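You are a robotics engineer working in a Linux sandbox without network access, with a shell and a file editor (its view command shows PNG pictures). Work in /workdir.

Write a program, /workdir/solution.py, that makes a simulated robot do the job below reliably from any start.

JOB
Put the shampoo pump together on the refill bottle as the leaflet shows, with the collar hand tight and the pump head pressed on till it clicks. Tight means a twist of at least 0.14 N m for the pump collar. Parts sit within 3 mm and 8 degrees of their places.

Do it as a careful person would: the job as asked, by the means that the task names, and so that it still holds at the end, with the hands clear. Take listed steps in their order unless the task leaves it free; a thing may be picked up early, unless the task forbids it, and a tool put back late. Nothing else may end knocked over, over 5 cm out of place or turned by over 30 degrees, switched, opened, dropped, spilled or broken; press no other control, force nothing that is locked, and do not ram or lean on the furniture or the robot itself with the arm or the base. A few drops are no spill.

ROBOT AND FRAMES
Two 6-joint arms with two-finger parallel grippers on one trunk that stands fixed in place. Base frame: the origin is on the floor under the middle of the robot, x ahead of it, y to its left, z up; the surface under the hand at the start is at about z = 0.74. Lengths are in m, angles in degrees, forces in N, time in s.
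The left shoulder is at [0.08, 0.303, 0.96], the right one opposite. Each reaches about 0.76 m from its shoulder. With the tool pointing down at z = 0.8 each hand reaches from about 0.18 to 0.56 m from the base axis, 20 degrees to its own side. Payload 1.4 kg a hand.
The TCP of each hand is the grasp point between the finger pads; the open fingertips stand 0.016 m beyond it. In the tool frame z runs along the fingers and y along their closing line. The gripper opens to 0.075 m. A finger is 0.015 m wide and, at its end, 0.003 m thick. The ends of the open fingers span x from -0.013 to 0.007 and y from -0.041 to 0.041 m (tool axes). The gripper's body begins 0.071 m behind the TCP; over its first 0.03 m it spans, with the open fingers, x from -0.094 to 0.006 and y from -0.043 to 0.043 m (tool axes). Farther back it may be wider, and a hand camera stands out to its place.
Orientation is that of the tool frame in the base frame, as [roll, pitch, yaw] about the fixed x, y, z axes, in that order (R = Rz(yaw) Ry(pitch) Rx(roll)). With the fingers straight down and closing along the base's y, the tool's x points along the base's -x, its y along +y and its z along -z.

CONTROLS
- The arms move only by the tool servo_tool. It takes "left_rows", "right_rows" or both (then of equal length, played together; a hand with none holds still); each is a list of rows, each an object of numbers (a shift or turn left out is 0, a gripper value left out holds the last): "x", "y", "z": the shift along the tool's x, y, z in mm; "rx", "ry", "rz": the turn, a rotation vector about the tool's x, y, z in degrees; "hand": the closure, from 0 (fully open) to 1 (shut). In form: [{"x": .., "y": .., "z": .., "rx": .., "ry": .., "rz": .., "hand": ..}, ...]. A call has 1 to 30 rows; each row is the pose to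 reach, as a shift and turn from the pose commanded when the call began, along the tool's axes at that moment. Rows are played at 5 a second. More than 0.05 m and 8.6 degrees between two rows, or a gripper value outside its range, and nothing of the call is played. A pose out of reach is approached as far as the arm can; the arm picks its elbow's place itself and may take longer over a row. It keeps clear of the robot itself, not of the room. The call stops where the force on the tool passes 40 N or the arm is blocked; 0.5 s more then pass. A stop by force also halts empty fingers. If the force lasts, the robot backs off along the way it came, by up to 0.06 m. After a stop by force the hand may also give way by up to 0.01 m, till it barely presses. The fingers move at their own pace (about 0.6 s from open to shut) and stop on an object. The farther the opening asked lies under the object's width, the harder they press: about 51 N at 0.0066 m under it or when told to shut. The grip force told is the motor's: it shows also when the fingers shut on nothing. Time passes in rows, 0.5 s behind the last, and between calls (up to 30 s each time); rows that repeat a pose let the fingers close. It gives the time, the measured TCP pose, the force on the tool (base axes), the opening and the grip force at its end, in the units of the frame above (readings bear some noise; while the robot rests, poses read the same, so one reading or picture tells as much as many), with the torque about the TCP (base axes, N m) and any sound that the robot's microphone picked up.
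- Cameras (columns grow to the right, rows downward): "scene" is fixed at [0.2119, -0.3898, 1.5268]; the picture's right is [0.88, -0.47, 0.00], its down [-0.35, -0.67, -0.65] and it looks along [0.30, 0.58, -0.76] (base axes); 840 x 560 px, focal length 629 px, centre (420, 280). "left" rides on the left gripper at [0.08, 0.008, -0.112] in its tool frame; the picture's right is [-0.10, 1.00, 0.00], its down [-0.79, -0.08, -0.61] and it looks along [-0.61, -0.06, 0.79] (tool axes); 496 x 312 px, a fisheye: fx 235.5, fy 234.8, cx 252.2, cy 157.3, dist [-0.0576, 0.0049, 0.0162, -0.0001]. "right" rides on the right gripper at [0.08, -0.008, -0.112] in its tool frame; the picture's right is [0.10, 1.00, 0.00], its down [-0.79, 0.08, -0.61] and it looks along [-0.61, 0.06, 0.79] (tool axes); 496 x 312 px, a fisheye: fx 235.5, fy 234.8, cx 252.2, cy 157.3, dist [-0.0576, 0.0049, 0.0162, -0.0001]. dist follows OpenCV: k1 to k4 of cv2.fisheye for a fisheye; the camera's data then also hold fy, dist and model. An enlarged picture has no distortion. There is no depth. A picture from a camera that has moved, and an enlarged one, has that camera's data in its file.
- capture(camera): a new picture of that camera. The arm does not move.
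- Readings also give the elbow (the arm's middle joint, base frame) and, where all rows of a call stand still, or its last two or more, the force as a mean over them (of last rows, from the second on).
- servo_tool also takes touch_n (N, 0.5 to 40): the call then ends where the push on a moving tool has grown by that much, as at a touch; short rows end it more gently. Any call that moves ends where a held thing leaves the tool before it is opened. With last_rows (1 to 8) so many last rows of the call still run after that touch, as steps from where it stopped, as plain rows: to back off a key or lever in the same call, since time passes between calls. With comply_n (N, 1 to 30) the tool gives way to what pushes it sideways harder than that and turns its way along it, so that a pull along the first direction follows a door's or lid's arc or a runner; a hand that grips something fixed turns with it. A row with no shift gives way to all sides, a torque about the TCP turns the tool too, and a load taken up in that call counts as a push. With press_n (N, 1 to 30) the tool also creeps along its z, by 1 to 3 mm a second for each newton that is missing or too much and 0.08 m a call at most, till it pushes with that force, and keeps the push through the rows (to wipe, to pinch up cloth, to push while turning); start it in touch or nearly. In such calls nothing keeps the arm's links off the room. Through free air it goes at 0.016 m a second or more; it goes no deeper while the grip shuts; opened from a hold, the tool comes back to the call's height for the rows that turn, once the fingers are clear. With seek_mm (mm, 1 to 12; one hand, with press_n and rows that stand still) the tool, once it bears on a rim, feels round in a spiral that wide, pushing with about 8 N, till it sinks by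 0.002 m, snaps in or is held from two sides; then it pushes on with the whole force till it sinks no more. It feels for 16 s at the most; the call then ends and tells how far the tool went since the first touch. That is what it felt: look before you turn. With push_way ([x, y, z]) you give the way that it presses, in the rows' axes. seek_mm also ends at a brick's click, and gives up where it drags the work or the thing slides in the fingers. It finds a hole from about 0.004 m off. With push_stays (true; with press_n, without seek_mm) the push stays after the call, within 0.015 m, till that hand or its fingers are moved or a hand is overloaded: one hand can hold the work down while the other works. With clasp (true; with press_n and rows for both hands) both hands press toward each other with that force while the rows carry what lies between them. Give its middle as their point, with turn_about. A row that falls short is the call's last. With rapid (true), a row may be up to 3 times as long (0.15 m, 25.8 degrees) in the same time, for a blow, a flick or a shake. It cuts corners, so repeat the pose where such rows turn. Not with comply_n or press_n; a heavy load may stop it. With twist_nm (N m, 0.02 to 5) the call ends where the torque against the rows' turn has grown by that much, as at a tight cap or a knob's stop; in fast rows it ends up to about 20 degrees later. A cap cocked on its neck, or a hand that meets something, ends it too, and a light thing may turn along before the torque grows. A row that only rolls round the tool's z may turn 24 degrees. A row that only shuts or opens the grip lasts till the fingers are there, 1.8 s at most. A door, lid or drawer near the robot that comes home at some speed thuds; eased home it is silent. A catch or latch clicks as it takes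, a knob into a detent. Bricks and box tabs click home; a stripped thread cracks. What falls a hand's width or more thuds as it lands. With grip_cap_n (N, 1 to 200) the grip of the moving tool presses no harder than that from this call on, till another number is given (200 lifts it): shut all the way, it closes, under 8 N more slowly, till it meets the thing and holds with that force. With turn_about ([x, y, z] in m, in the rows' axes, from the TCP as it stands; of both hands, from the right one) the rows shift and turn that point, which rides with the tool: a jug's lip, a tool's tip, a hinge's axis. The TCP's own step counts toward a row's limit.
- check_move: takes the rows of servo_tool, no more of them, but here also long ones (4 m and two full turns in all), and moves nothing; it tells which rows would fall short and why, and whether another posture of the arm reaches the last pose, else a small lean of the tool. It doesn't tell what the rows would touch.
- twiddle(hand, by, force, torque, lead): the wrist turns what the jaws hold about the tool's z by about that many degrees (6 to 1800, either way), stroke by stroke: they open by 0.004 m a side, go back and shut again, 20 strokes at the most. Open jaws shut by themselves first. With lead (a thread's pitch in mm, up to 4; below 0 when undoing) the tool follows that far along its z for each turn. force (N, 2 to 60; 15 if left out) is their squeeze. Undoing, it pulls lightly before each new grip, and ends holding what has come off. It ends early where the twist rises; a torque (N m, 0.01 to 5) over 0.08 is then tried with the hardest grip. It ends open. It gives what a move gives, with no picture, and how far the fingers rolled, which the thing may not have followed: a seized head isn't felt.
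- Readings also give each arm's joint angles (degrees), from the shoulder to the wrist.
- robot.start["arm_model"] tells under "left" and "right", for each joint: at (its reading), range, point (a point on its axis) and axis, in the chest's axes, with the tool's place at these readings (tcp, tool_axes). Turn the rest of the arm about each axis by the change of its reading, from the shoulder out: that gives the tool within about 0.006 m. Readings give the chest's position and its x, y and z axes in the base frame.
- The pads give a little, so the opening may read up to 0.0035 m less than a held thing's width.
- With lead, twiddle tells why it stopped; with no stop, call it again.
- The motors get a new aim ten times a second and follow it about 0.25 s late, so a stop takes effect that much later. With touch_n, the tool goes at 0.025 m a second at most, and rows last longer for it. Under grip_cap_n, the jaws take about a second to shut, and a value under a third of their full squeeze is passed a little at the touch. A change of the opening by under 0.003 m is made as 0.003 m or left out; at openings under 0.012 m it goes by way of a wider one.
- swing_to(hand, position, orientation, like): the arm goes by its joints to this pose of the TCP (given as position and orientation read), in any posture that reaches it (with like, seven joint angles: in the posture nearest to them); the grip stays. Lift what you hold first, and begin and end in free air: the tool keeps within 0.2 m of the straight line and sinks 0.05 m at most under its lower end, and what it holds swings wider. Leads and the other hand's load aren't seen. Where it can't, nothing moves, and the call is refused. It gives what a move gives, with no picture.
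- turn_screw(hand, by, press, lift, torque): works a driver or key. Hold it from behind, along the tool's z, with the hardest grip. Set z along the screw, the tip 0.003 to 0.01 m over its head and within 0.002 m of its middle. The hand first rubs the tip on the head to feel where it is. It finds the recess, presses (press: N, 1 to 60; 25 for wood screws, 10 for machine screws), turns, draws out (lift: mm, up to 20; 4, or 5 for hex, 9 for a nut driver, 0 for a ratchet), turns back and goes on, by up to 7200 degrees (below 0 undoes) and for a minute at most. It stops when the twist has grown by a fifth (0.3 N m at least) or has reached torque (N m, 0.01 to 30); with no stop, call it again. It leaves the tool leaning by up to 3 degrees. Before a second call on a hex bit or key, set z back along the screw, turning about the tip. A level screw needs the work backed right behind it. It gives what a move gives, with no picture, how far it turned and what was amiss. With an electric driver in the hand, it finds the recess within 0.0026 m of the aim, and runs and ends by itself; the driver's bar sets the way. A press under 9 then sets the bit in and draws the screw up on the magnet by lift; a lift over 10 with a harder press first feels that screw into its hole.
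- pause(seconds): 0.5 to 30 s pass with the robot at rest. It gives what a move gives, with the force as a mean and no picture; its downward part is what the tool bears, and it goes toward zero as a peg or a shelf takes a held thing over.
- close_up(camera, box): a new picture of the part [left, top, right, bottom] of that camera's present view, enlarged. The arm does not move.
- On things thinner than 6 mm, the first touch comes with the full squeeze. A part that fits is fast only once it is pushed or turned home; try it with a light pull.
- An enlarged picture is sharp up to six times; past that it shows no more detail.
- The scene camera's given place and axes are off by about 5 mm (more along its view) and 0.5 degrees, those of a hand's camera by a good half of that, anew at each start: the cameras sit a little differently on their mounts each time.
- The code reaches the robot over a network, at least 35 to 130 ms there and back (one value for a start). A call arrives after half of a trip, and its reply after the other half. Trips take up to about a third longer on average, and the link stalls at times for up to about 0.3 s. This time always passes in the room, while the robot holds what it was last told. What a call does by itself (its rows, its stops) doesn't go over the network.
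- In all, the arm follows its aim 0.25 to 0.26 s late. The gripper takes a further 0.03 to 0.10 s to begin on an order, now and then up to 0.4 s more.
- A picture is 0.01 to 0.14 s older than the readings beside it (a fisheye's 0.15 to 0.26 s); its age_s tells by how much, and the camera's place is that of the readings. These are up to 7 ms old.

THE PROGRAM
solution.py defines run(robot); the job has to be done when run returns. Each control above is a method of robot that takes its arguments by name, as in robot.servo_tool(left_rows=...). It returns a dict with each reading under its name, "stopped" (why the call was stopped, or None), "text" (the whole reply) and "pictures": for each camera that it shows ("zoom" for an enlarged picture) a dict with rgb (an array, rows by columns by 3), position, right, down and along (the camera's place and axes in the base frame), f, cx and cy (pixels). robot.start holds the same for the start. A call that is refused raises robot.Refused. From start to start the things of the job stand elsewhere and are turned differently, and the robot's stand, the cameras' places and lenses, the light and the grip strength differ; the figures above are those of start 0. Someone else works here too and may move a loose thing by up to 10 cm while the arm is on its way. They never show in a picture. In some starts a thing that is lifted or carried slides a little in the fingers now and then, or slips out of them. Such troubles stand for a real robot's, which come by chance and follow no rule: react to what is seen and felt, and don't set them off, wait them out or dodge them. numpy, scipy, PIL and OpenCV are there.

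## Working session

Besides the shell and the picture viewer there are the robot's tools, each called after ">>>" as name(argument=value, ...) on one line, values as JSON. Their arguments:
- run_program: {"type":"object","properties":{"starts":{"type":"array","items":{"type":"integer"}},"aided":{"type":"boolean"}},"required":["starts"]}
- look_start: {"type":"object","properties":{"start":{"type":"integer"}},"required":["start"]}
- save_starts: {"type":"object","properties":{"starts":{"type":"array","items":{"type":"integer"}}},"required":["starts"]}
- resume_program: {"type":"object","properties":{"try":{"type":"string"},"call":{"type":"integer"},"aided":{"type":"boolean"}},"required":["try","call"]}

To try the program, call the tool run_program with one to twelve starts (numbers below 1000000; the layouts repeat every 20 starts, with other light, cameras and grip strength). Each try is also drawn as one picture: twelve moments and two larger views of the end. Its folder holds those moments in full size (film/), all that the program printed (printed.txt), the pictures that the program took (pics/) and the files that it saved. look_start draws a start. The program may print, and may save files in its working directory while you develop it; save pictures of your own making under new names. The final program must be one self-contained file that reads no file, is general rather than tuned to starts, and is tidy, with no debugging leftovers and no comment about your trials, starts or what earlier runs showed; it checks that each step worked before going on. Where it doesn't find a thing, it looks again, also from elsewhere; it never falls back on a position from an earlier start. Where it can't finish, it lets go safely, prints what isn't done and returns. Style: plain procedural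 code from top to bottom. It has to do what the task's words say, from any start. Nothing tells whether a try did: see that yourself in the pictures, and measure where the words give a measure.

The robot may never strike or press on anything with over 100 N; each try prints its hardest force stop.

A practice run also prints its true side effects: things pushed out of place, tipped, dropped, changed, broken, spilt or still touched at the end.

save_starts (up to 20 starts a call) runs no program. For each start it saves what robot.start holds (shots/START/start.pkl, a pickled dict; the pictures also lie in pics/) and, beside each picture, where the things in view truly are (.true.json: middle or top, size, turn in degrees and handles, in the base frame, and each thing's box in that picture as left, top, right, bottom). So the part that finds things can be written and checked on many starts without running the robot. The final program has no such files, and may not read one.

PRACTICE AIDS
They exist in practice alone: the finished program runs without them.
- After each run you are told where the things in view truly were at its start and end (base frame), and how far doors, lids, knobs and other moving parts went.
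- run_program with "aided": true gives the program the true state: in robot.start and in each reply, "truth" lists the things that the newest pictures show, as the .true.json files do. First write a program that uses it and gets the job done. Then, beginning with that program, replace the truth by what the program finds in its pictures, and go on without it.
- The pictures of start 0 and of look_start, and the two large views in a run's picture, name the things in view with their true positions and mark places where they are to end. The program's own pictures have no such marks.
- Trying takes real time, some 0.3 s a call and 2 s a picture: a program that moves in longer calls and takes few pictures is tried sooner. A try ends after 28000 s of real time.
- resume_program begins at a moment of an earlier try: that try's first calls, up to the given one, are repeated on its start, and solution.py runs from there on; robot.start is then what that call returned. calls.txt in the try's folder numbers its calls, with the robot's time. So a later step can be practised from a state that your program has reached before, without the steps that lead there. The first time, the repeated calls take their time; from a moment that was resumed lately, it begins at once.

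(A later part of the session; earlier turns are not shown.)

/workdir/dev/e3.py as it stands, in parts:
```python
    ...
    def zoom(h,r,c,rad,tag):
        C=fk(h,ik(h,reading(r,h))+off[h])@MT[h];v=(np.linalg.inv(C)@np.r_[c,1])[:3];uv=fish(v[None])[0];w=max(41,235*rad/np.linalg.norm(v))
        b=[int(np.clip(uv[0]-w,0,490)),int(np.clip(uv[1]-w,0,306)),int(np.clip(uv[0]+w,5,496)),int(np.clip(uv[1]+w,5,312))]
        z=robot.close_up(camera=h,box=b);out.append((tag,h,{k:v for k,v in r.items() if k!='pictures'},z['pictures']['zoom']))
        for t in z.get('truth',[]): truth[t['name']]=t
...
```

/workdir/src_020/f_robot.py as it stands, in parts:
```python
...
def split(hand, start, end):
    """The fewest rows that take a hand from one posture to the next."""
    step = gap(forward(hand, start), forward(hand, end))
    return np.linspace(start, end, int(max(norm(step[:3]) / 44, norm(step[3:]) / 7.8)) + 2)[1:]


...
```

View /workdir/pics/ends_021.png

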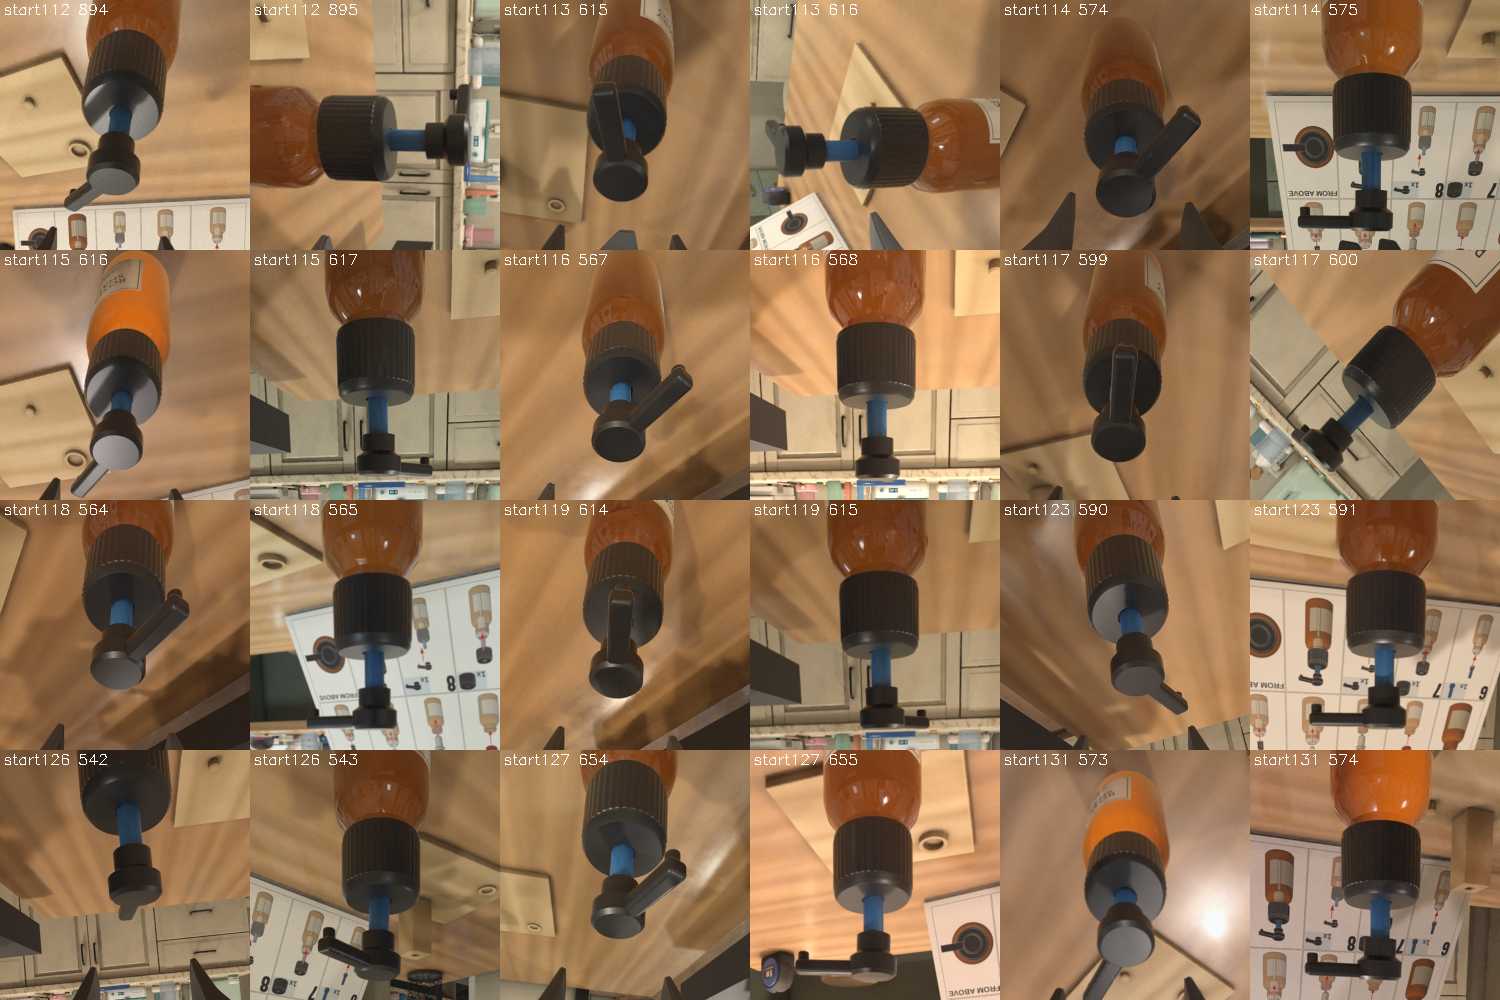

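View /workdir/runs/021_start112/film.png

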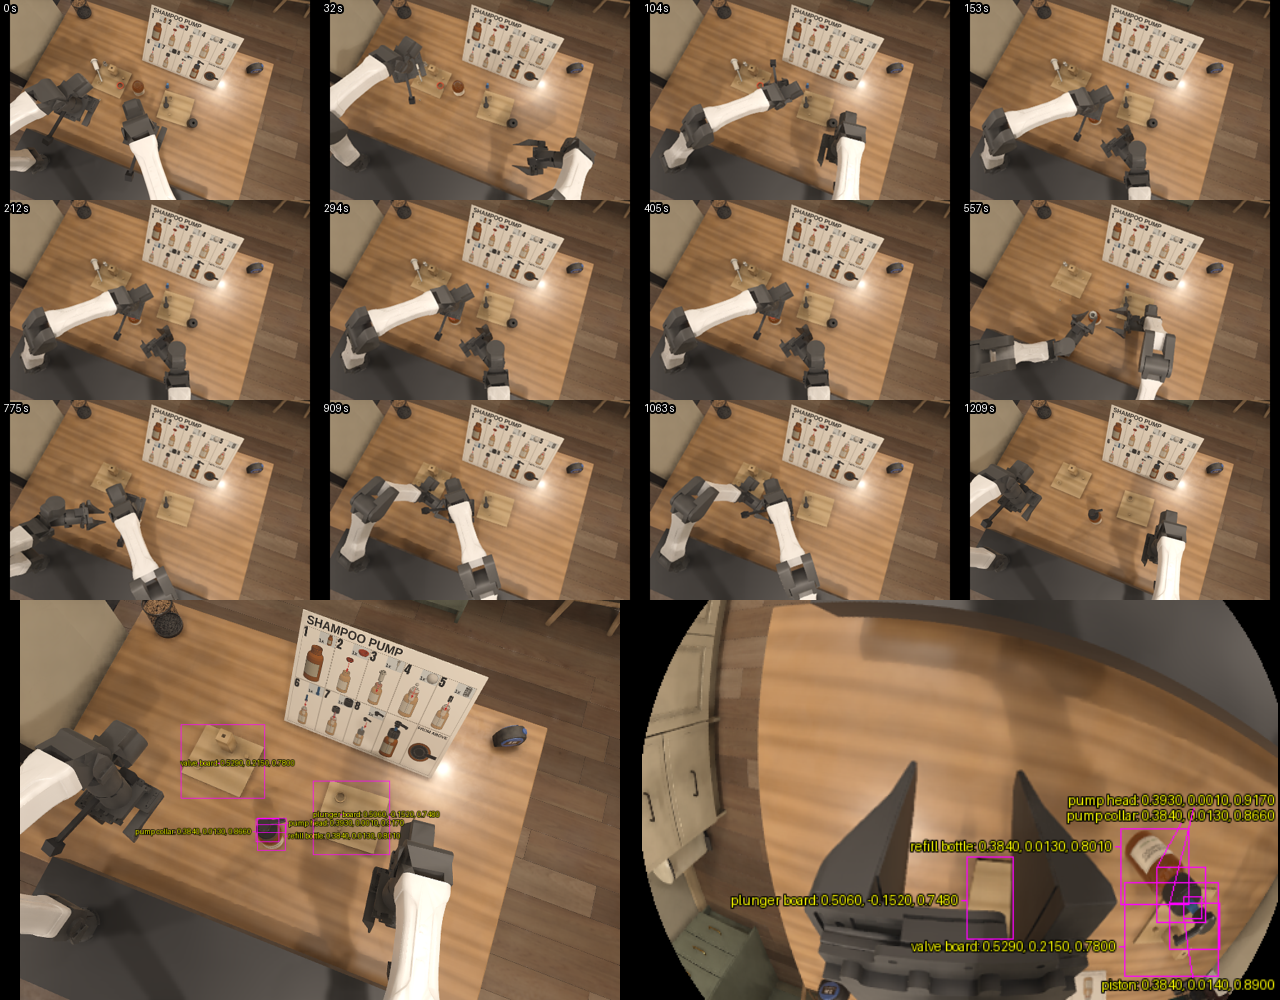

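```bash
cd /workdir; awk '$2>95 && $2<450 {printf "%s:%s:%s ", $1,$2,substr($4,1,5)}' runs/021_start112/calls.txt | fold -w 220 | head -40; grep -n "def stand_bottle" -A48 src/m_hands.py
```

```text
84:95.1:servo 85:97.4:servo 86:103.7:servo 87:103.8:close 88:105.7:servo 89:105.8:close 90:107.7:servo 91:109.5:servo 92:116.0:servo 93:118.2:servo 94:119.3:servo 95:121.1:servo 96:121.2:close 97:127.4:servo 98:129.5:ser
vo 99:132.6:servo 100:132.7:close 101:134.6:servo 102:134.7:close 103:136.6:servo 104:139.2:servo 105:141.3:servo 106:144.3:servo 107:149.4:servo 108:149.5:close 109:149.6:close 110:151.3:servo 111:151.4:close 112:151.6:
close 113:152.8:servo 114:153.9:servo 115:154.0:close 116:154.2:close 117:155.4:servo 118:156.5:servo 119:156.6:close 120:156.7:close 121:159.2:servo 122:159.3:close 123:159.5:close 124:161.4:servo 125:161.5:close 126:16
1.6:close 127:163.1:servo 128:163.2:close 129:163.4:close 130:165.9:servo 131:166.0:close 132:166.1:close 133:168.0:servo 134:168.2:close 135:168.3:close 136:169.6:servo 137:170.6:servo 138:171.7:servo 139:171.8:close 14
0:171.9:close 141:174.4:servo 142:174.6:close 143:174.7:close 144:176.6:servo 145:176.7:close 146:176.8:close 147:178.1:servo 148:179.1:servo 149:180.2:servo 150:180.3:close 151:180.5:close 152:182.9:servo 153:183.1:clos
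e 154:183.2:close 155:185.1:servo 156:185.2:close 157:185.4:close 158:186.7:servo 159:187.7:servo 160:188.7:servo 161:189.8:servo 162:189.9:close 163:190.0:close 164:192.5:servo 165:192.7:close 166:192.8:close 167:194.7:
servo 168:194.8:close 169:194.9:close 170:196.2:servo 171:196.3:close 172:196.5:close 173:199.0:servo 174:199.1:close 175:199.2:close 176:201.1:servo 177:201.3:close 178:201.4:close 179:202.7:servo 180:203.7:servo 181:20
4.8:servo 182:205.8:servo 183:205.9:close 184:206.1:close 185:208.6:servo 186:208.7:close 187:208.8:close 188:210.7:servo 189:211.5:swing 190:212.4:swing 191:214.2:servo 192:218.7:servo 193:220.7:servo 194:223.8:servo 19
5:227.0:servo 196:227.2:close 197:231.6:servo 198:231.7:close 199:234.2:servo 200:234.3:close 201:238.2:servo 202:241.3:servo 203:246.3:servo 204:246.4:close 205:246.6:close 206:248.3:servo 207:248.4:close 208:248.5:clos
e 209:251.0:servo 210:251.2:close 211:251.3:close 212:253.2:servo 213:253.3:close 214:253.4:close 215:254.9:servo 216:255.1:close 217:255.2:close 218:257.7:servo 219:257.8:close 220:257.9:close 221:259.8:servo 222:259.9:
close 223:260.1:close 224:261.3:servo 225:261.5:close 226:261.6:close 227:264.1:servo 228:264.2:close 229:264.3:close 230:266.2:servo 231:266.3:close 232:266.5:close 233:267.9:servo 234:268.1:close 235:268.2:close 236:26
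9.5:servo 237:270.5:servo 238:270.6:close 239:270.8:close 240:273.3:servo 241:273.4:close 242:273.5:close 243:275.4:servo 244:275.5:close 245:275.7:close 246:276.9:servo 247:278.0:servo 248:279.0:servo 249:280.1:servo 25
0:280.2:close 251:280.3:close 252:281.6:servo 253:282.6:servo 254:283.7:servo 255:284.7:servo 256:284.8:close 257:285.0:close 258:287.4:servo 259:287.6:close 260:287.7:close 261:289.6:servo 262:289.7:close 263:289.8:clos
e 264:291.2:servo 265:291.4:close 266:291.5:close 267:294.0:servo 268:294.1:close 269:294.2:close 270:296.1:servo 271:296.3:close 272:296.4:close 273:297.9:servo 274:298.0:close 275:298.1:close 276:299.4:servo 277:300.4:
servo 278:301.5:servo 279:301.6:close 280:301.7:close 281:304.2:servo 282:304.3:close 283:304.4:close 284:306.3:servo 285:307.1:swing 286:308.0:swing 287:310.0:servo 288:314.5:servo 289:316.5:servo 290:319.6:servo 291:32
2.8:servo 292:322.9:close 293:327.2:servo 294:327.3:close 295:329.8:servo 296:329.9:close 297:333.8:servo 298:336.9:servo 299:342.0:servo 300:342.1:close 301:342.2:close 302:343.9:servo 303:344.0:close 304:344.2:close 30
5:345.5:servo 306:346.5:servo 307:346.6:close 308:346.8:close 309:348.1:servo 310:349.1:servo 311:350.1:servo 312:351.2:servo 313:351.3:close 314:351.4:close 315:354.0:servo 316:354.1:close 317:354.2:close 318:356.1:serv
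o 319:356.2:close 320:356.4:close 321:357.7:servo 322:358.7:servo 323:359.7:servo 324:360.8:servo 325:360.9:close 326:361.0:close 327:363.5:servo 328:363.7:close 329:363.8:close 330:365.7:servo 331:365.8:close 332:366.0:
close 333:367.6:servo 334:367.7:close 335:367.9:close 336:369.2:servo 337:370.2:servo 338:371.2:servo 339:372.3:servo 340:372.4:close 341:372.5:close 342:375.0:servo 343:375.1:close 344:375.3:close 345:377.2:servo 346:37
7.3:close 347:377.4:close 348:378.7:servo 349:379.8:servo 350:380.8:servo 351:381.8:servo 352:381.9:close 353:382.1:close 354:384.6:servo 355:384.7:close 356:384.9:close 357:386.8:servo 358:386.9:close 359:387.0:close 36
0:388.5:servo 361:388.7:close 362:388.8:close 363:391.3:servo 364:391.4:close 365:391.6:close 366:393.4:servo 367:393.6:close 368:393.7:close 369:395.1:servo 370:396.1:servo 371:397.2:servo 372:398.2:servo 373:398.3:clos
e 374:398.5:close 375:400.9:servo 376:401.1:close 377:401.2:close 378:403.1:servo 379:403.3:close 380:403.4:close 381:404.9:servo 382:405.1:close 383:405.2:close 384:407.7:servo 385:407.8:close 386:407.9:close 387:409.8:
servo 388:410.7:swing 389:411.5:swing 390:413.6:servo 391:418.1:servo 392:420.1:servo 393:423.2:servo 394:427.6:servo 395:430.6:servo 396:431.6:servo 397:433.5:servo 398:437.6:servo 399:440.5:servo 400:440.7:close 401:44
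5.0:servo 402:445.1:close 403:447.6:servo 404:447.8:close 79:def stand_bottle(robot, hand):
80-    """Lower the held bottle onto the table and let go of it."""
81-    foot = at(tool(hand), arms[hand]["holds"]["bottle"][:3, 3])
82-    glide(robot, hand, raised(tool(hand), TABLE - 2 - foot[2]), 2.5)
83-    release(robot, hand)
84-    set_bottle(pose(places["bottle"], np.r_[middle_of("bottle")[:2], TABLE]))
85-    withdraw(robot, hand)
86-
87-
88-def bring_bottle(robot):
89-    """Stand the bottle on a free spot that both hands reach well, unless it is on one."""
90-    if "bottle" in unsure or "bottle" not in places:
91-        locate(robot, "bottle")
92-    spots = [np.array([x, y, TABLE]) for y in (0, 20, -20, 45, -45) for x in (380, 362, 398)]
93-    if min(norm(spot - places["bottle"][:3, 3]) for spot in spots) < 15:
94-        return
95-    spot = max(spots, key=lambda spot: room(spot + BODIES["bottle"]["skin"], things(*built), 0, 12))
96-    goal = pose(places["bottle"], spot)
97-    for hand in SIDE:
98-        park(robot, hand)
99-    value, grasp, _ = choose_grasp("bottle", goal)
100-    if value < -50:
101-        raise RuntimeError("the bottle cannot be taken")
102-    take(robot, "bottle", grasp, (2, 0.7, 0.01, 0.01))
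103-    way = low_way(grasp.hand, goal @ inv(arms[grasp.hand]["holds"]["bottle"]))
104-    if way is None or follow(robot, {grasp.hand: way})["stopped"]:
105-        raise RuntimeError("the bottle could not be carried")
106-    check_grip(grasp.hand, "bottle")
107-    stand_bottle(robot, grasp.hand)
108-    refit(robot, grasp.hand, "bottle", (3, 0.7, 0.01, 0.01))
109-
110-
111-def holder_of(name):
112-    return next((hand for hand in SIDE if name in arms[hand]["holds"]), None)
113-
114-
115-def put_down(robot, name):
116-    """Lay a held part on a free patch of the table."""
117-    hand = holder_of(name)
118-    if (T := choose_patch(hand, name)) is None:
119-        raise RuntimeError(f"there is no room for the {name}")
120-    travel(robot, hand, joints_for(hand, raised(T, 50)))
121-    glide(robot, hand, T, 5)
122-    release(robot, hand, 12)
123-    unsure.add(name)
124-    withdraw(robot, hand)
125-    park(robot, hand)
126-
127-
```

```bash
cd /workdir; cat src/m_hands.py | sed -n 1,288p
```

```text
# ---------------------------------------------------------------- taking and placing things

def slide(robot, hand, goal, pace=10.0):
    if not glide(robot, hand, goal, pace):
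        raise RuntimeError(f"the {hand} hand was stopped short")


def gripping(hand):
    """Whether the jaws stand as wide as the thing that they were shut on."""
    return -5 < arms[hand]["opening"] - arms[hand]["width"] < 4


def check_grip(hand, name):
    if not gripping(hand):
        log("opening", arms[hand]["opening"], arms[hand]["width"])  # DEBUG
        raise RuntimeError(f"the {name} is not in the hand")


def reach(robot, name, grasp, doubt, back=backed):
    """Shut the jaws on a thing, looking at it on the way in."""
    hand = grasp.hand
    jaws(robot, hand, grasp.opening)
    travel(robot, hand, joints_for(hand, back(places[name] @ grasp.pose, hover(name))))
    for away in (hover(name) / 2, 0):
        refit(robot, hand, name, doubt)
        slide(robot, hand, back(places[name] @ grasp.pose, away), 6)
    log("at grasp", gap(tool(hand), places[name] @ grasp.pose))  # DEBUG
    jaws(robot, hand, 0, FORCE[name])
    log("gripped", arms[hand]["opening"], DEV["reply"][hand + "_finger_force"])  # DEBUG
    arms[hand]["width"] = grasp.width
    check_grip(hand, name)


def take(robot, name, grasp, doubt, back=backed):
    """Grasp a thing, and enter it in the hand, centred and square between the jaws."""
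    reach(robot, name, grasp, doubt, back)
    frame = inv(tool(grasp.hand))
    point, axis = at(frame @ places[name], grasp.pose[2, 3] * UP), (frame @ places[name])[:3, 2]
    frame = pose(tipping(axis, axis * [1, 0, 1]), point * [1, 0, 1]) @ shift(*-point) @ frame
    unsure.discard(name)
    arms[grasp.hand]["holds"] = {part: frame @ places.pop(part) for part in whole(name)}


def release(robot, hand, play=22.0):
    """Open the jaws by so much, and enter what they held where it then is."""
    places.update({name: tool(hand) @ H for name, H in arms[hand]["holds"].items()})
    arms[hand]["holds"] = {}
    jaws(robot, hand, arms[hand]["opening"] + play)


def withdraw(robot, hand, back=backed):
    """Draw a hand back till it and its load are clear of everything, or as far as the arm reaches."""
    points, bodies = laden(hand), obstacles(hand)
    for away in range(45, 200, 15):
        q = joints_for(hand, back(tool(hand), away))
        if q is None or clearance(hand, q, points, bodies, 18) >= 18:
            break
    glide(robot, hand, back(tool(hand), away), 9)


def low_way(hand, goal):
    """Postures on the lowest clear way by which a hand can carry the bottle upright to goal, or None."""
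    start, points = tool(hand), laden(hand)
    bodies = [(body, T, margin + 4) for body, T, margin in obstacles(hand)]
    step = gap(start, goal)
    aside = unit(np.cross(UP, step[:3]))
    for lift, bow in itertools.product((10, 24, 45, 70, 100), (0, 20, -20, 45, -45, 75, -75)):
        poses = [shift(*UP * lift + aside * bow * np.sin(np.pi * t)) @ nudged(start, step * t) for t in paced(24)]
        path = [joints_for(hand, T) for T in poses]
        if all(q is not None and clearance(hand, q, points, bodies) > (3 if 3 <= i <= 20 else -2)
               for i, q in enumerate(path)):
            log("carry", lift, bow)  # DEBUG
            return [pressing(hand, T, -4) for T in [raised(start, lift * t) for t in paced(lift // 6 + 2)] + poses]
    return None


def stand_bottle(robot, hand):
    """Lower the held bottle onto the table and let go of it."""
    foot = at(tool(hand), arms[hand]["holds"]["bottle"][:3, 3])
    glide(robot, hand, raised(tool(hand), TABLE - 2 - foot[2]), 2.5)
    release(robot, hand)
    set_bottle(pose(places["bottle"], np.r_[middle_of("bottle")[:2], TABLE]))
    withdraw(robot, hand)


def bring_bottle(robot):
    """Stand the bottle on a free spot that both hands reach well, unless it is on one."""
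    if "bottle" in unsure or "bottle" not in places:
        locate(robot, "bottle")
    spots = [np.array([x, y, TABLE]) for y in (0, 20, -20, 45, -45) for x in (380, 362, 398)]
    if min(norm(spot - places["bottle"][:3, 3]) for spot in spots) < 15:
        return
    spot = max(spots, key=lambda spot: room(spot + BODIES["bottle"]["skin"], things(*built), 0, 12))
    goal = pose(places["bottle"], spot)
    for hand in SIDE:
        park(robot, hand)
    value, grasp, _ = choose_grasp("bottle", goal)
    if value < -50:
        raise RuntimeError("the bottle cannot be taken")
    take(robot, "bottle", grasp, (2, 0.7, 0.01, 0.01))
    way = low_way(grasp.hand, goal @ inv(arms[grasp.hand]["holds"]["bottle"]))
    if way is None or follow(robot, {grasp.hand: way})["stopped"]:
        raise RuntimeError("the bottle could not be carried")
    check_grip(grasp.hand, "bottle")
    stand_bottle(robot, grasp.hand)
    refit(robot, grasp.hand, "bottle", (3, 0.7, 0.01, 0.01))


def holder_of(name):
    return next((hand for hand in SIDE if name in arms[hand]["holds"]), None)


def put_down(robot, name):
    """Lay a held part on a free patch of the table."""
    hand = holder_of(name)
    if (T := choose_patch(hand, name)) is None:
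        raise RuntimeError(f"there is no room for the {name}")
    travel(robot, hand, joints_for(hand, raised(T, 50)))
    glide(robot, hand, T, 5)
    release(robot, hand, 12)
    unsure.add(name)
    withdraw(robot, hand)
    park(robot, hand)


def pick_up(robot, name):
    """Find a part and take it in a grasp in which it can be put on the bottle, or passed on for that.

    Where it lies too awkwardly for either, it is first laid somewhere else.
    """
    for _ in range(3):
        if name in unsure or name not in places:
            locate(robot, name)
        for hand in SIDE:
            park(robot, hand)
        goal, passing = places["bottle"] @ shift(z=SEATS[name].height), None
        value, grasp, stance = choose_grasp(name, goal)
        loose = loose_grasps(name) if value < -50 else []
        if loose and name not in ("ball", "spring"):
            value, grasp, stance, passing = choose_handover(name, goal, loose)
        if value < -50 and not loose:
            break
        if value < -50:
            _, grasp, stance = loose[0]
        log("grasp", name, value, grasp, passing, [option[0] for option in loose[:3]])  # DEBUG
        places[name], arms[grasp.hand]["passing"] = stance, passing
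        doubt = {"ball": (2, 0.7, 0.01, 0.01), "spring": (2, 0.7, 0.01, 4)}.get(name, (2, 0.7, 2, 2))
        take(robot, name, grasp, doubt)
        withdraw(robot, grasp.hand, raised)
        check_grip(grasp.hand, name)
        if value > -50:
            return
        put_down(robot, name)
    unsure.add(name)
    raise RuntimeError(f"the {name} cannot be taken")


def hand_over(robot, name):
    """Hold a part out and pass it to the other hand."""
    giver = holder_of(name)
    meeting_pose, taking = arms[giver]["passing"]
    travel(robot, giver, joints_for(giver, meeting_pose))
    check_grip(giver, name)
    places[name] = tool(giver) @ arms[giver]["holds"][name]
    refit(robot, giver, name, (2, 2, 4, 4))
    take(robot, name, taking, (2.5, 2.5, 3, 3), drawn)
    arms[giver]["holds"], arms[taking.hand]["passing"] = {}, None
    release(robot, giver, 12)
    slide(robot, giver, drawn(tool(giver), 50), 8)


def bring(robot, hand, name):
    """Carry a part over the bottle."""
    park(robot, OTHER[hand])
    G, goal = inv(arms[hand]["holds"][name]), places["bottle"] @ shift(z=SEATS[name].height)
    ratings = ways_to_leave(hand, name, goal, G, arms[hand]["width"], -10)
    over = raised(goal, stack_top() + 14 - goal[2, 3])
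    azimuths = [0] if name == "head" else [AZIMUTHS[k] for k in np.argsort(-ratings)[:4] if ratings[k] > -50]
    travel(robot, hand, *(joints_for(hand, over @ rz(azimuth) @ G, 0) for azimuth in azimuths))
    check_grip(hand, name)


def held_height(hand, name):
    """How high the foot of a held part is over the bottle's foot."""
    return at(tool(hand), arms[hand]["holds"][name][:3, 3])[2] - places["bottle"][2, 3]


def on_axis(hand, name, seat, height):
    """The pose of the jaws that holds a part in line with a seat, at a height over the bottle's foot."""
    H = arms[hand]["holds"][name]
    R = (tool(hand) @ H)[:3, :3]
    R = places["bottle"] if name == "head" else tipping(R[:, 2], UP) @ R
    return pose(R, (*mouth(seat.base)[:2], places["bottle"][2, 3] + height)) @ inv(H)


def leading_point(seat):
    """The point on a part's axis at which its close fit begins."""
    return UP * (mouth(seat.base)[2] - places["bottle"][2, 3] - seat.entry)


def line_up(robot, hand, name, seat, height, within, depth=0.0, aside=(0, 0)):
    """Hold a part where a dip by depth brings it in line with a seat at this height, measured to within so many mm."""
    arm = arms[hand]
    for turn in range(9):
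        check_grip(hand, name)
        measure(robot, hand, name, 0.6 if turn else 1)
        goal, point = shift(*aside) @ on_axis(hand, name, seat, height), at(arm["holds"][name], leading_point(seat))
        q, over = joints_for(hand, goal, -1), held_height(hand, name) - height
        landing = true_pose(hand, arm["q"] + dip(hand, over))
        miss, tilt = (at(goal, point) - at(landing, point))[:2], norm(gap(landing, goal)[3:])
        log("  miss", miss, "over", over, "tilt", tilt)  # DEBUG
        if q is None:
            break
        if norm(miss) > 4 or abs(over - depth) > 3.5 or tilt > 2.3 + 0.3 * turn:
            turn_joints(robot, hand, q - dip(hand, depth) - arm["q"], max(norm(miss), abs(over - depth), 2 * tilt) / 5)
        elif norm(miss) > within + 0.1 * turn:
            creep(robot, hand, point, miss)
        else:
            return
    raise RuntimeError(f"the {name} could not be lined up")


def lower(robot, hand, name, seat, end, pace):
    """Lower a held part in line to a height."""
    start = held_height(hand, name)
    heights = start + (end - start) * paced(int(abs(end - start) / pace) + 2)
    path = [joints_for(hand, on_axis(hand, name, seat, height), -1) for height in heights]
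    if any(q is None for q in path) or follow(robot, {hand: path})["stopped"]:
        raise RuntimeError(f"the {name} could not be lowered")
    check_grip(hand, name)


def seating(robot, hand, name, seat):
    """Measure a held part that has been lowered. Returns its height, and how far it is off the middle of its seat."""
    check_grip(hand, name)
    T = measure(robot, hand, name, 0.8)
    log("  lowered to", T, "off", (at(places["bottle"] @ T, leading_point(seat)) - mouth(seat.base))[:2], DEV["reply"][hand + "_force"]), report(name, "bottle")  # DEBUG
    return T[2, 3], norm((at(places["bottle"] @ T, leading_point(seat)) - mouth(seat.base))[:2])


def insert(robot, hand, name, seat):
    """Line a held part up and lower it into a seat, aiming a little differently each time, till it is seen to be in.

    Where it cannot go deep enough to show that, it is enough that it is right over the middle.
    """
    lead = leading_point(seat)[2]
    if lead > 15:
        line_up(robot, hand, name, seat, seat.entry + lead + 12, 3.5)
        lower(robot, hand, name, seat, seat.entry + 7, 5)
    for aside in 0.9 * np.array([(0, 0), (0, 0), (1, 0), (-1, 0), (0, 1), (0, -1), (0, 0)]):
        line_up(robot, hand, name, seat, seat.entry - 2, 0.15 + 0.3 * seat.play, 8, aside)
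        end = max(lowest(name, inv(arms[hand]["holds"][name]), arms[hand]["width"]), seat.height) - 1.5
        if end > seat.entry + 8:
            raise RuntimeError(f"the {name} is held too deep")
        turn_joints(robot, hand, dip(hand, held_height(hand, name) - max(end, seat.entry - 7)), 5)
        height, off = seating(robot, hand, name, seat)
        if max(seat.drop, end + 2) < height < seat.entry - 3.5:
            lower(robot, hand, name, seat, end, 2.5)
            height, off = seating(robot, hand, name, seat)
        if height < seat.drop and off < 3.5 or end > seat.entry - 6 and height < end + 5 and off < seat.play - 0.7:
            return
        if height < seat.entry - 3.5:
            slide(robot, hand, raised(tool(hand), seat.entry + 6 - height), 5)
        else:
            turn_joints(robot, hand, dip(hand, height - seat.entry - 6), 2)
    raise RuntimeError(f"the {name} does not go in")


def seated(robot, name):
    """Whether a part that has been let go sits in its place. The ball and the spring sink out of sight."""
    def good(T):
        if name in ("ball", "spring"):
            return "thud" not in "".join(sounds) and (T is None or mouth(name)[2] < mouth("barrel")[2] + 8)
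        return (T is not None and T[2, 3] < home[2, 3] + 4.5 and norm(T[:2, 3]) < 4
                and angle_between(T[:3, 2], UP) < 8)

    home, left_at = shift(z=SEATS[name].height), inv(places["bottle"]) @ places[name]
    T = None if name == "ball" else check_on(robot, name, [home, left_at][name == "spring":], good)
    report(name, "bottle")  # DEBUG
    if not good(T):
        built.remove(name)
        if T is None:
            lose(name)
    elif name != "collar":
        places[name] = places["bottle"] @ home
    return name in built
```

```bash
cd /workdir; cat > dev/zooms.py <<'E'
import cv2,sys,glob,numpy as np
d,a,b,step=sys.argv[1],int(sys.argv[2]),int(sys.argv[3]),int(sys.argv[4])
fs=sorted(glob.glob(f'/workdir/runs/{d}/pics/*zoom.png'),key=lambda s:int(s.split('/')[-1].split('_')[0]))
fs=[f for f in fs if a<=int(f.split('/')[-1].split('_')[0])<=b][::step][:40]
ims=[]
for f in fs:
    t=cv2.resize(cv2.imread(f),(195,195),interpolation=cv2.INTER_AREA)
    cv2.putText(t,f.split('/')[-1][:-9],(3,14),0,.5,(255,255,255),1);ims.append(t)
while len(ims)%8: ims.append(np.zeros_like(ims[0]))
cv2.imwrite('/workdir/pics/'+sys.argv[5],np.vstack([np.hstack(ims[i:i+8]) for i in range(0,len(ims),8)]))
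E
python3 dev/zooms.py 021_start112 110 220 1 z112a.png; grep -n "SEATS" -A10 src/d_models.py src/j_plan.py | head -60
```

```text
src/j_plan.py:142:SEATS = {"seal": Seat("bottle", 122, 120.5, 116, 2.1), "barrel": Seat("seal", 58, 52, 8, 4),
src/j_plan.py-143-         "ball": Seat("barrel", 139, 144, 80.5, 4), "spring": Seat("barrel", 139, 134, 95, 1),
src/j_plan.py-144-         "piston": Seat("barrel", 139, 130, 125, 2), "collar": Seat("barrel", 131, 122, 117, 1.7),
src/j_plan.py-145-         "head": Seat("piston", 175, 174.2, 171, 1.9)}
src/j_plan.py-146-OVER_PISTON = Seat("piston", 143, 140, 137, 1.7)  # the collar finds the piston, which may lean, before the barrel
src/j_plan.py-147-SNAPPED = Seat("barrel", 139, 166.5, 164, 1)  # the head when it is pressed home
src/j_plan.py-148-TIGHT = 108.0  # the height of the collar's foot when it is screwed home
src/j_plan.py-149-AZIMUTHS = np.arange(0, 360, 15)
src/j_plan.py-150-# A hand, the pose of its jaws in a thing's frame, the thing's width there, and how wide the jaws open for it.
src/j_plan.py-151-Grasp = collections.namedtuple("Grasp", "hand pose width opening")
src/j_plan.py-152-
--
src/j_plan.py:199:    heights = np.arange(SEATS[name].height, SEATS[name].drop + 15, 1.5)
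src/j_plan.py-200-    return next((z for z in heights if room(at(places["bottle"] @ shift(z=z) @ G, points), bodies) > -0.6), np.inf)
src/j_plan.py-201-
src/j_plan.py-202-
src/j_plan.py-203-def grasps(name, spots, leans):
src/j_plan.py-204-    """The grasps that a thing's own shape allows: the jaws in its frame at azimuth 0, the width, and the azimuths."""
src/j_plan.py-205-    own = [(BODIES[part], inv(places[name]) @ places[part], 0) for part in whole(name)]
src/j_plan.py-206-    for (height, width, out), lean in itertools.product(spots, leans):
src/j_plan.py-207-        G, points = grip_pose(height, lean, out), shell(width + 4)
src/j_plan.py-208-        fits = [room(at(rz(a) @ G, points), own) > 1.6 for a in (AZIMUTHS if name in ("head", "bottle") else [0])]
src/j_plan.py-209-        if any(fits):
--
src/j_plan.py:262:    if name in SEATS:
src/j_plan.py:263:        if (height := lowest(name, G, width)) > max(SEATS[name].drop - spare, SEATS[name].height):
src/j_plan.py-264-            return np.full(len(AZIMUTHS), -99.0)
src/j_plan.py:265:        low, high = height - SEATS[name].height, stack_top() + 12 - goal[2, 3]
src/j_plan.py-266-    bodies, points = things(name, *built), shell(width + 20)
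src/j_plan.py-267-    heights = (low, (low + high) / 2, max(high, low + 30))
src/j_plan.py-268-    ratings = []
src/j_plan.py-269-    for T in (goal @ rz(azimuth) @ G for azimuth in AZIMUTHS):
src/j_plan.py-270-        value = rating(hand, [raised(T, up) for up in heights], points, bodies, 4) + 2.5 * abs(T[1, 1])
src/j_plan.py-271-        if name == "head" and value > -50:
src/j_plan.py-272-            value -= drawbacks(hand, T, goal[:3, 0])
src/j_plan.py-273-        ratings.append(value - low / 10 - 3 * (1 + G[2, 2]))
src/j_plan.py-274-    return np.array(ratings)
src/j_plan.py-275-
--
src/j_plan.py:389:            ok = [rating(OTHER[hand], [shift(z=up) @ collar_grip(a) for up in (TIGHT - SEATS["collar"].height, 40)],
src/j_plan.py-390-                         shell(62), bodies, 3) > -50 for a in azimuths[:36]] * 2
src/j_plan.py-391-            runs = [[a for a, _ in run] for good, run in itertools.groupby(zip(azimuths, ok), lambda x: x[1]) if good]
src/j_plan.py-392-            run = max(runs, key=len, default=[0])
src/j_plan.py-393-            span, middle = min(run[-1] - run[0], 160), (run[0] + run[-1]) / 2
src/j_plan.py-394-            if span >= 30:
src/j_plan.py-395-                grasp = Grasp(hand, inv(places["bottle"]) @ T, 57.2, OPEN)
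src/j_plan.py-396-                value = held + span / 10 - 3 * SIDE[hand] * T[1, 2]
src/j_plan.py-397-                options.append((value, grasp, middle + span / 2, middle - span / 2))
src/j_plan.py-398-    return max(options, key=lambda option: option[0])
```

View /workdir/pics/z112a.png

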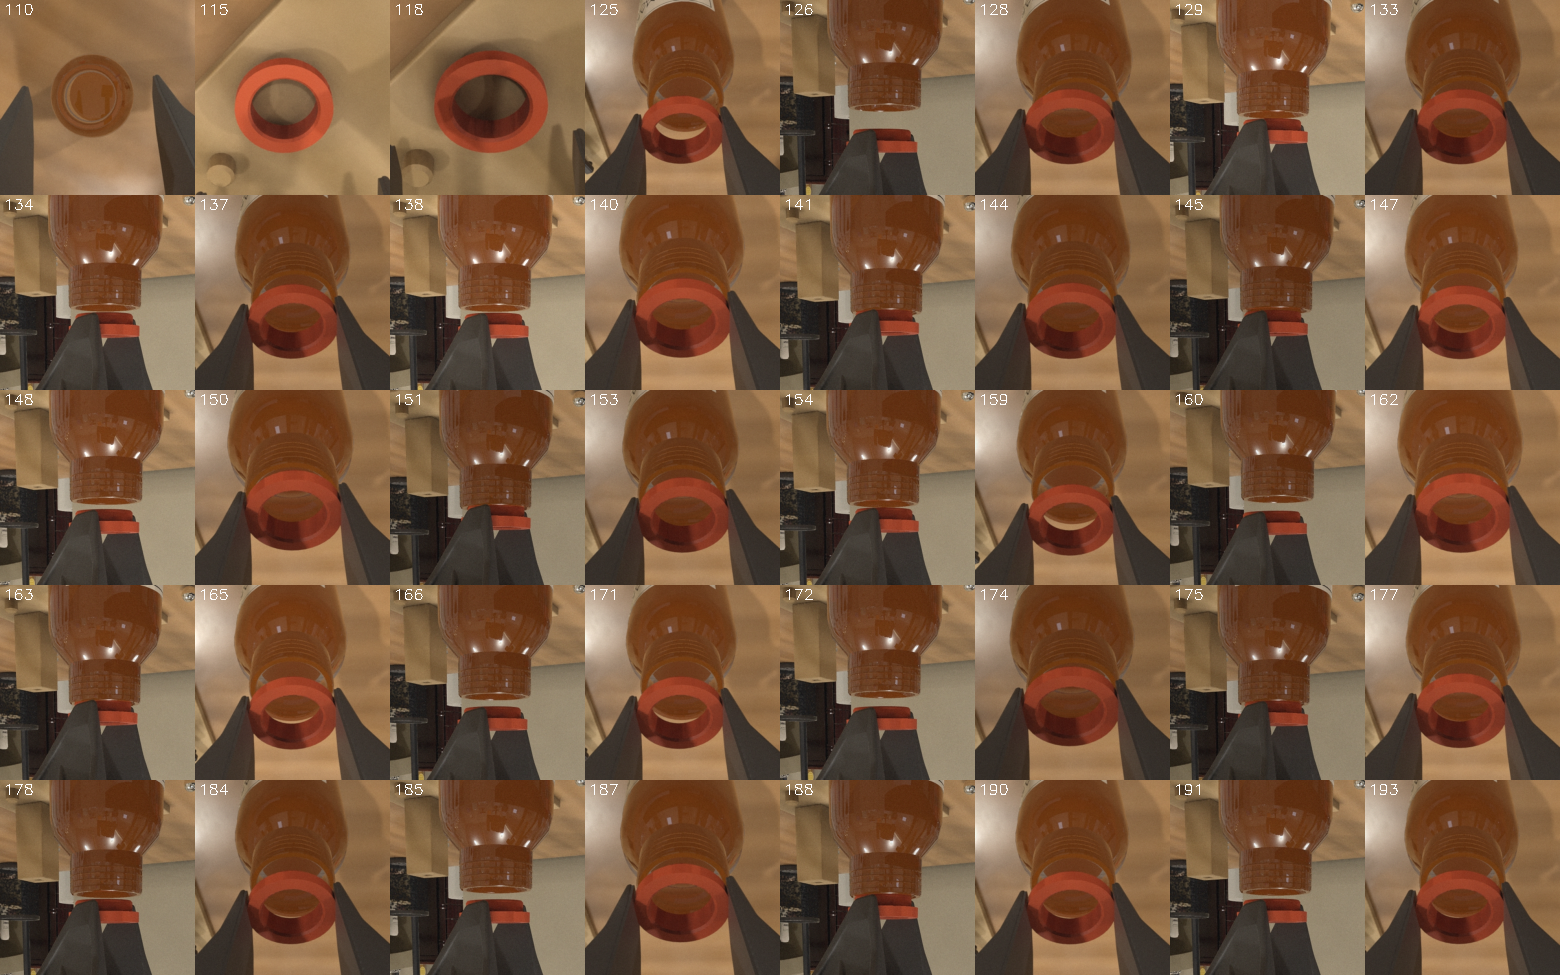

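```bash
cd /workdir; cat > dev/zall.py <<'E'
import cv2,sys,glob,numpy as np
d=sys.argv[1]
fs=sorted(glob.glob(f'/workdir/runs/{d}/pics/*zoom.png'),key=lambda s:int(s.split('/')[-1].split('_')[0]))
ims=[];S=98;C=16
for f in fs:
    t=cv2.resize(cv2.imread(f),(S,S),interpolation=cv2.INTER_AREA)
    cv2.putText(t,f.split('/')[-1][:-9],(2,10),0,.35,(255,255,255),1);ims.append(t)
while len(ims)%C: ims.append(np.zeros_like(ims[0]))
cv2.imwrite('/workdir/pics/all_%s.png'%d,np.vstack([np.hstack(ims[i:i+C]) for i in range(0,len(ims),C)]))
print(d,len(fs))
E
for d in 020_start108 020_start104 020_start100 020_start101 020_start106 020_start107 021_start127; do python3 dev/zall.py $d; done
```

```text
020_start108 241
020_start104 221
020_start100 178
020_start101 209
020_start106 225
020_start107 198
021_start127 193
```

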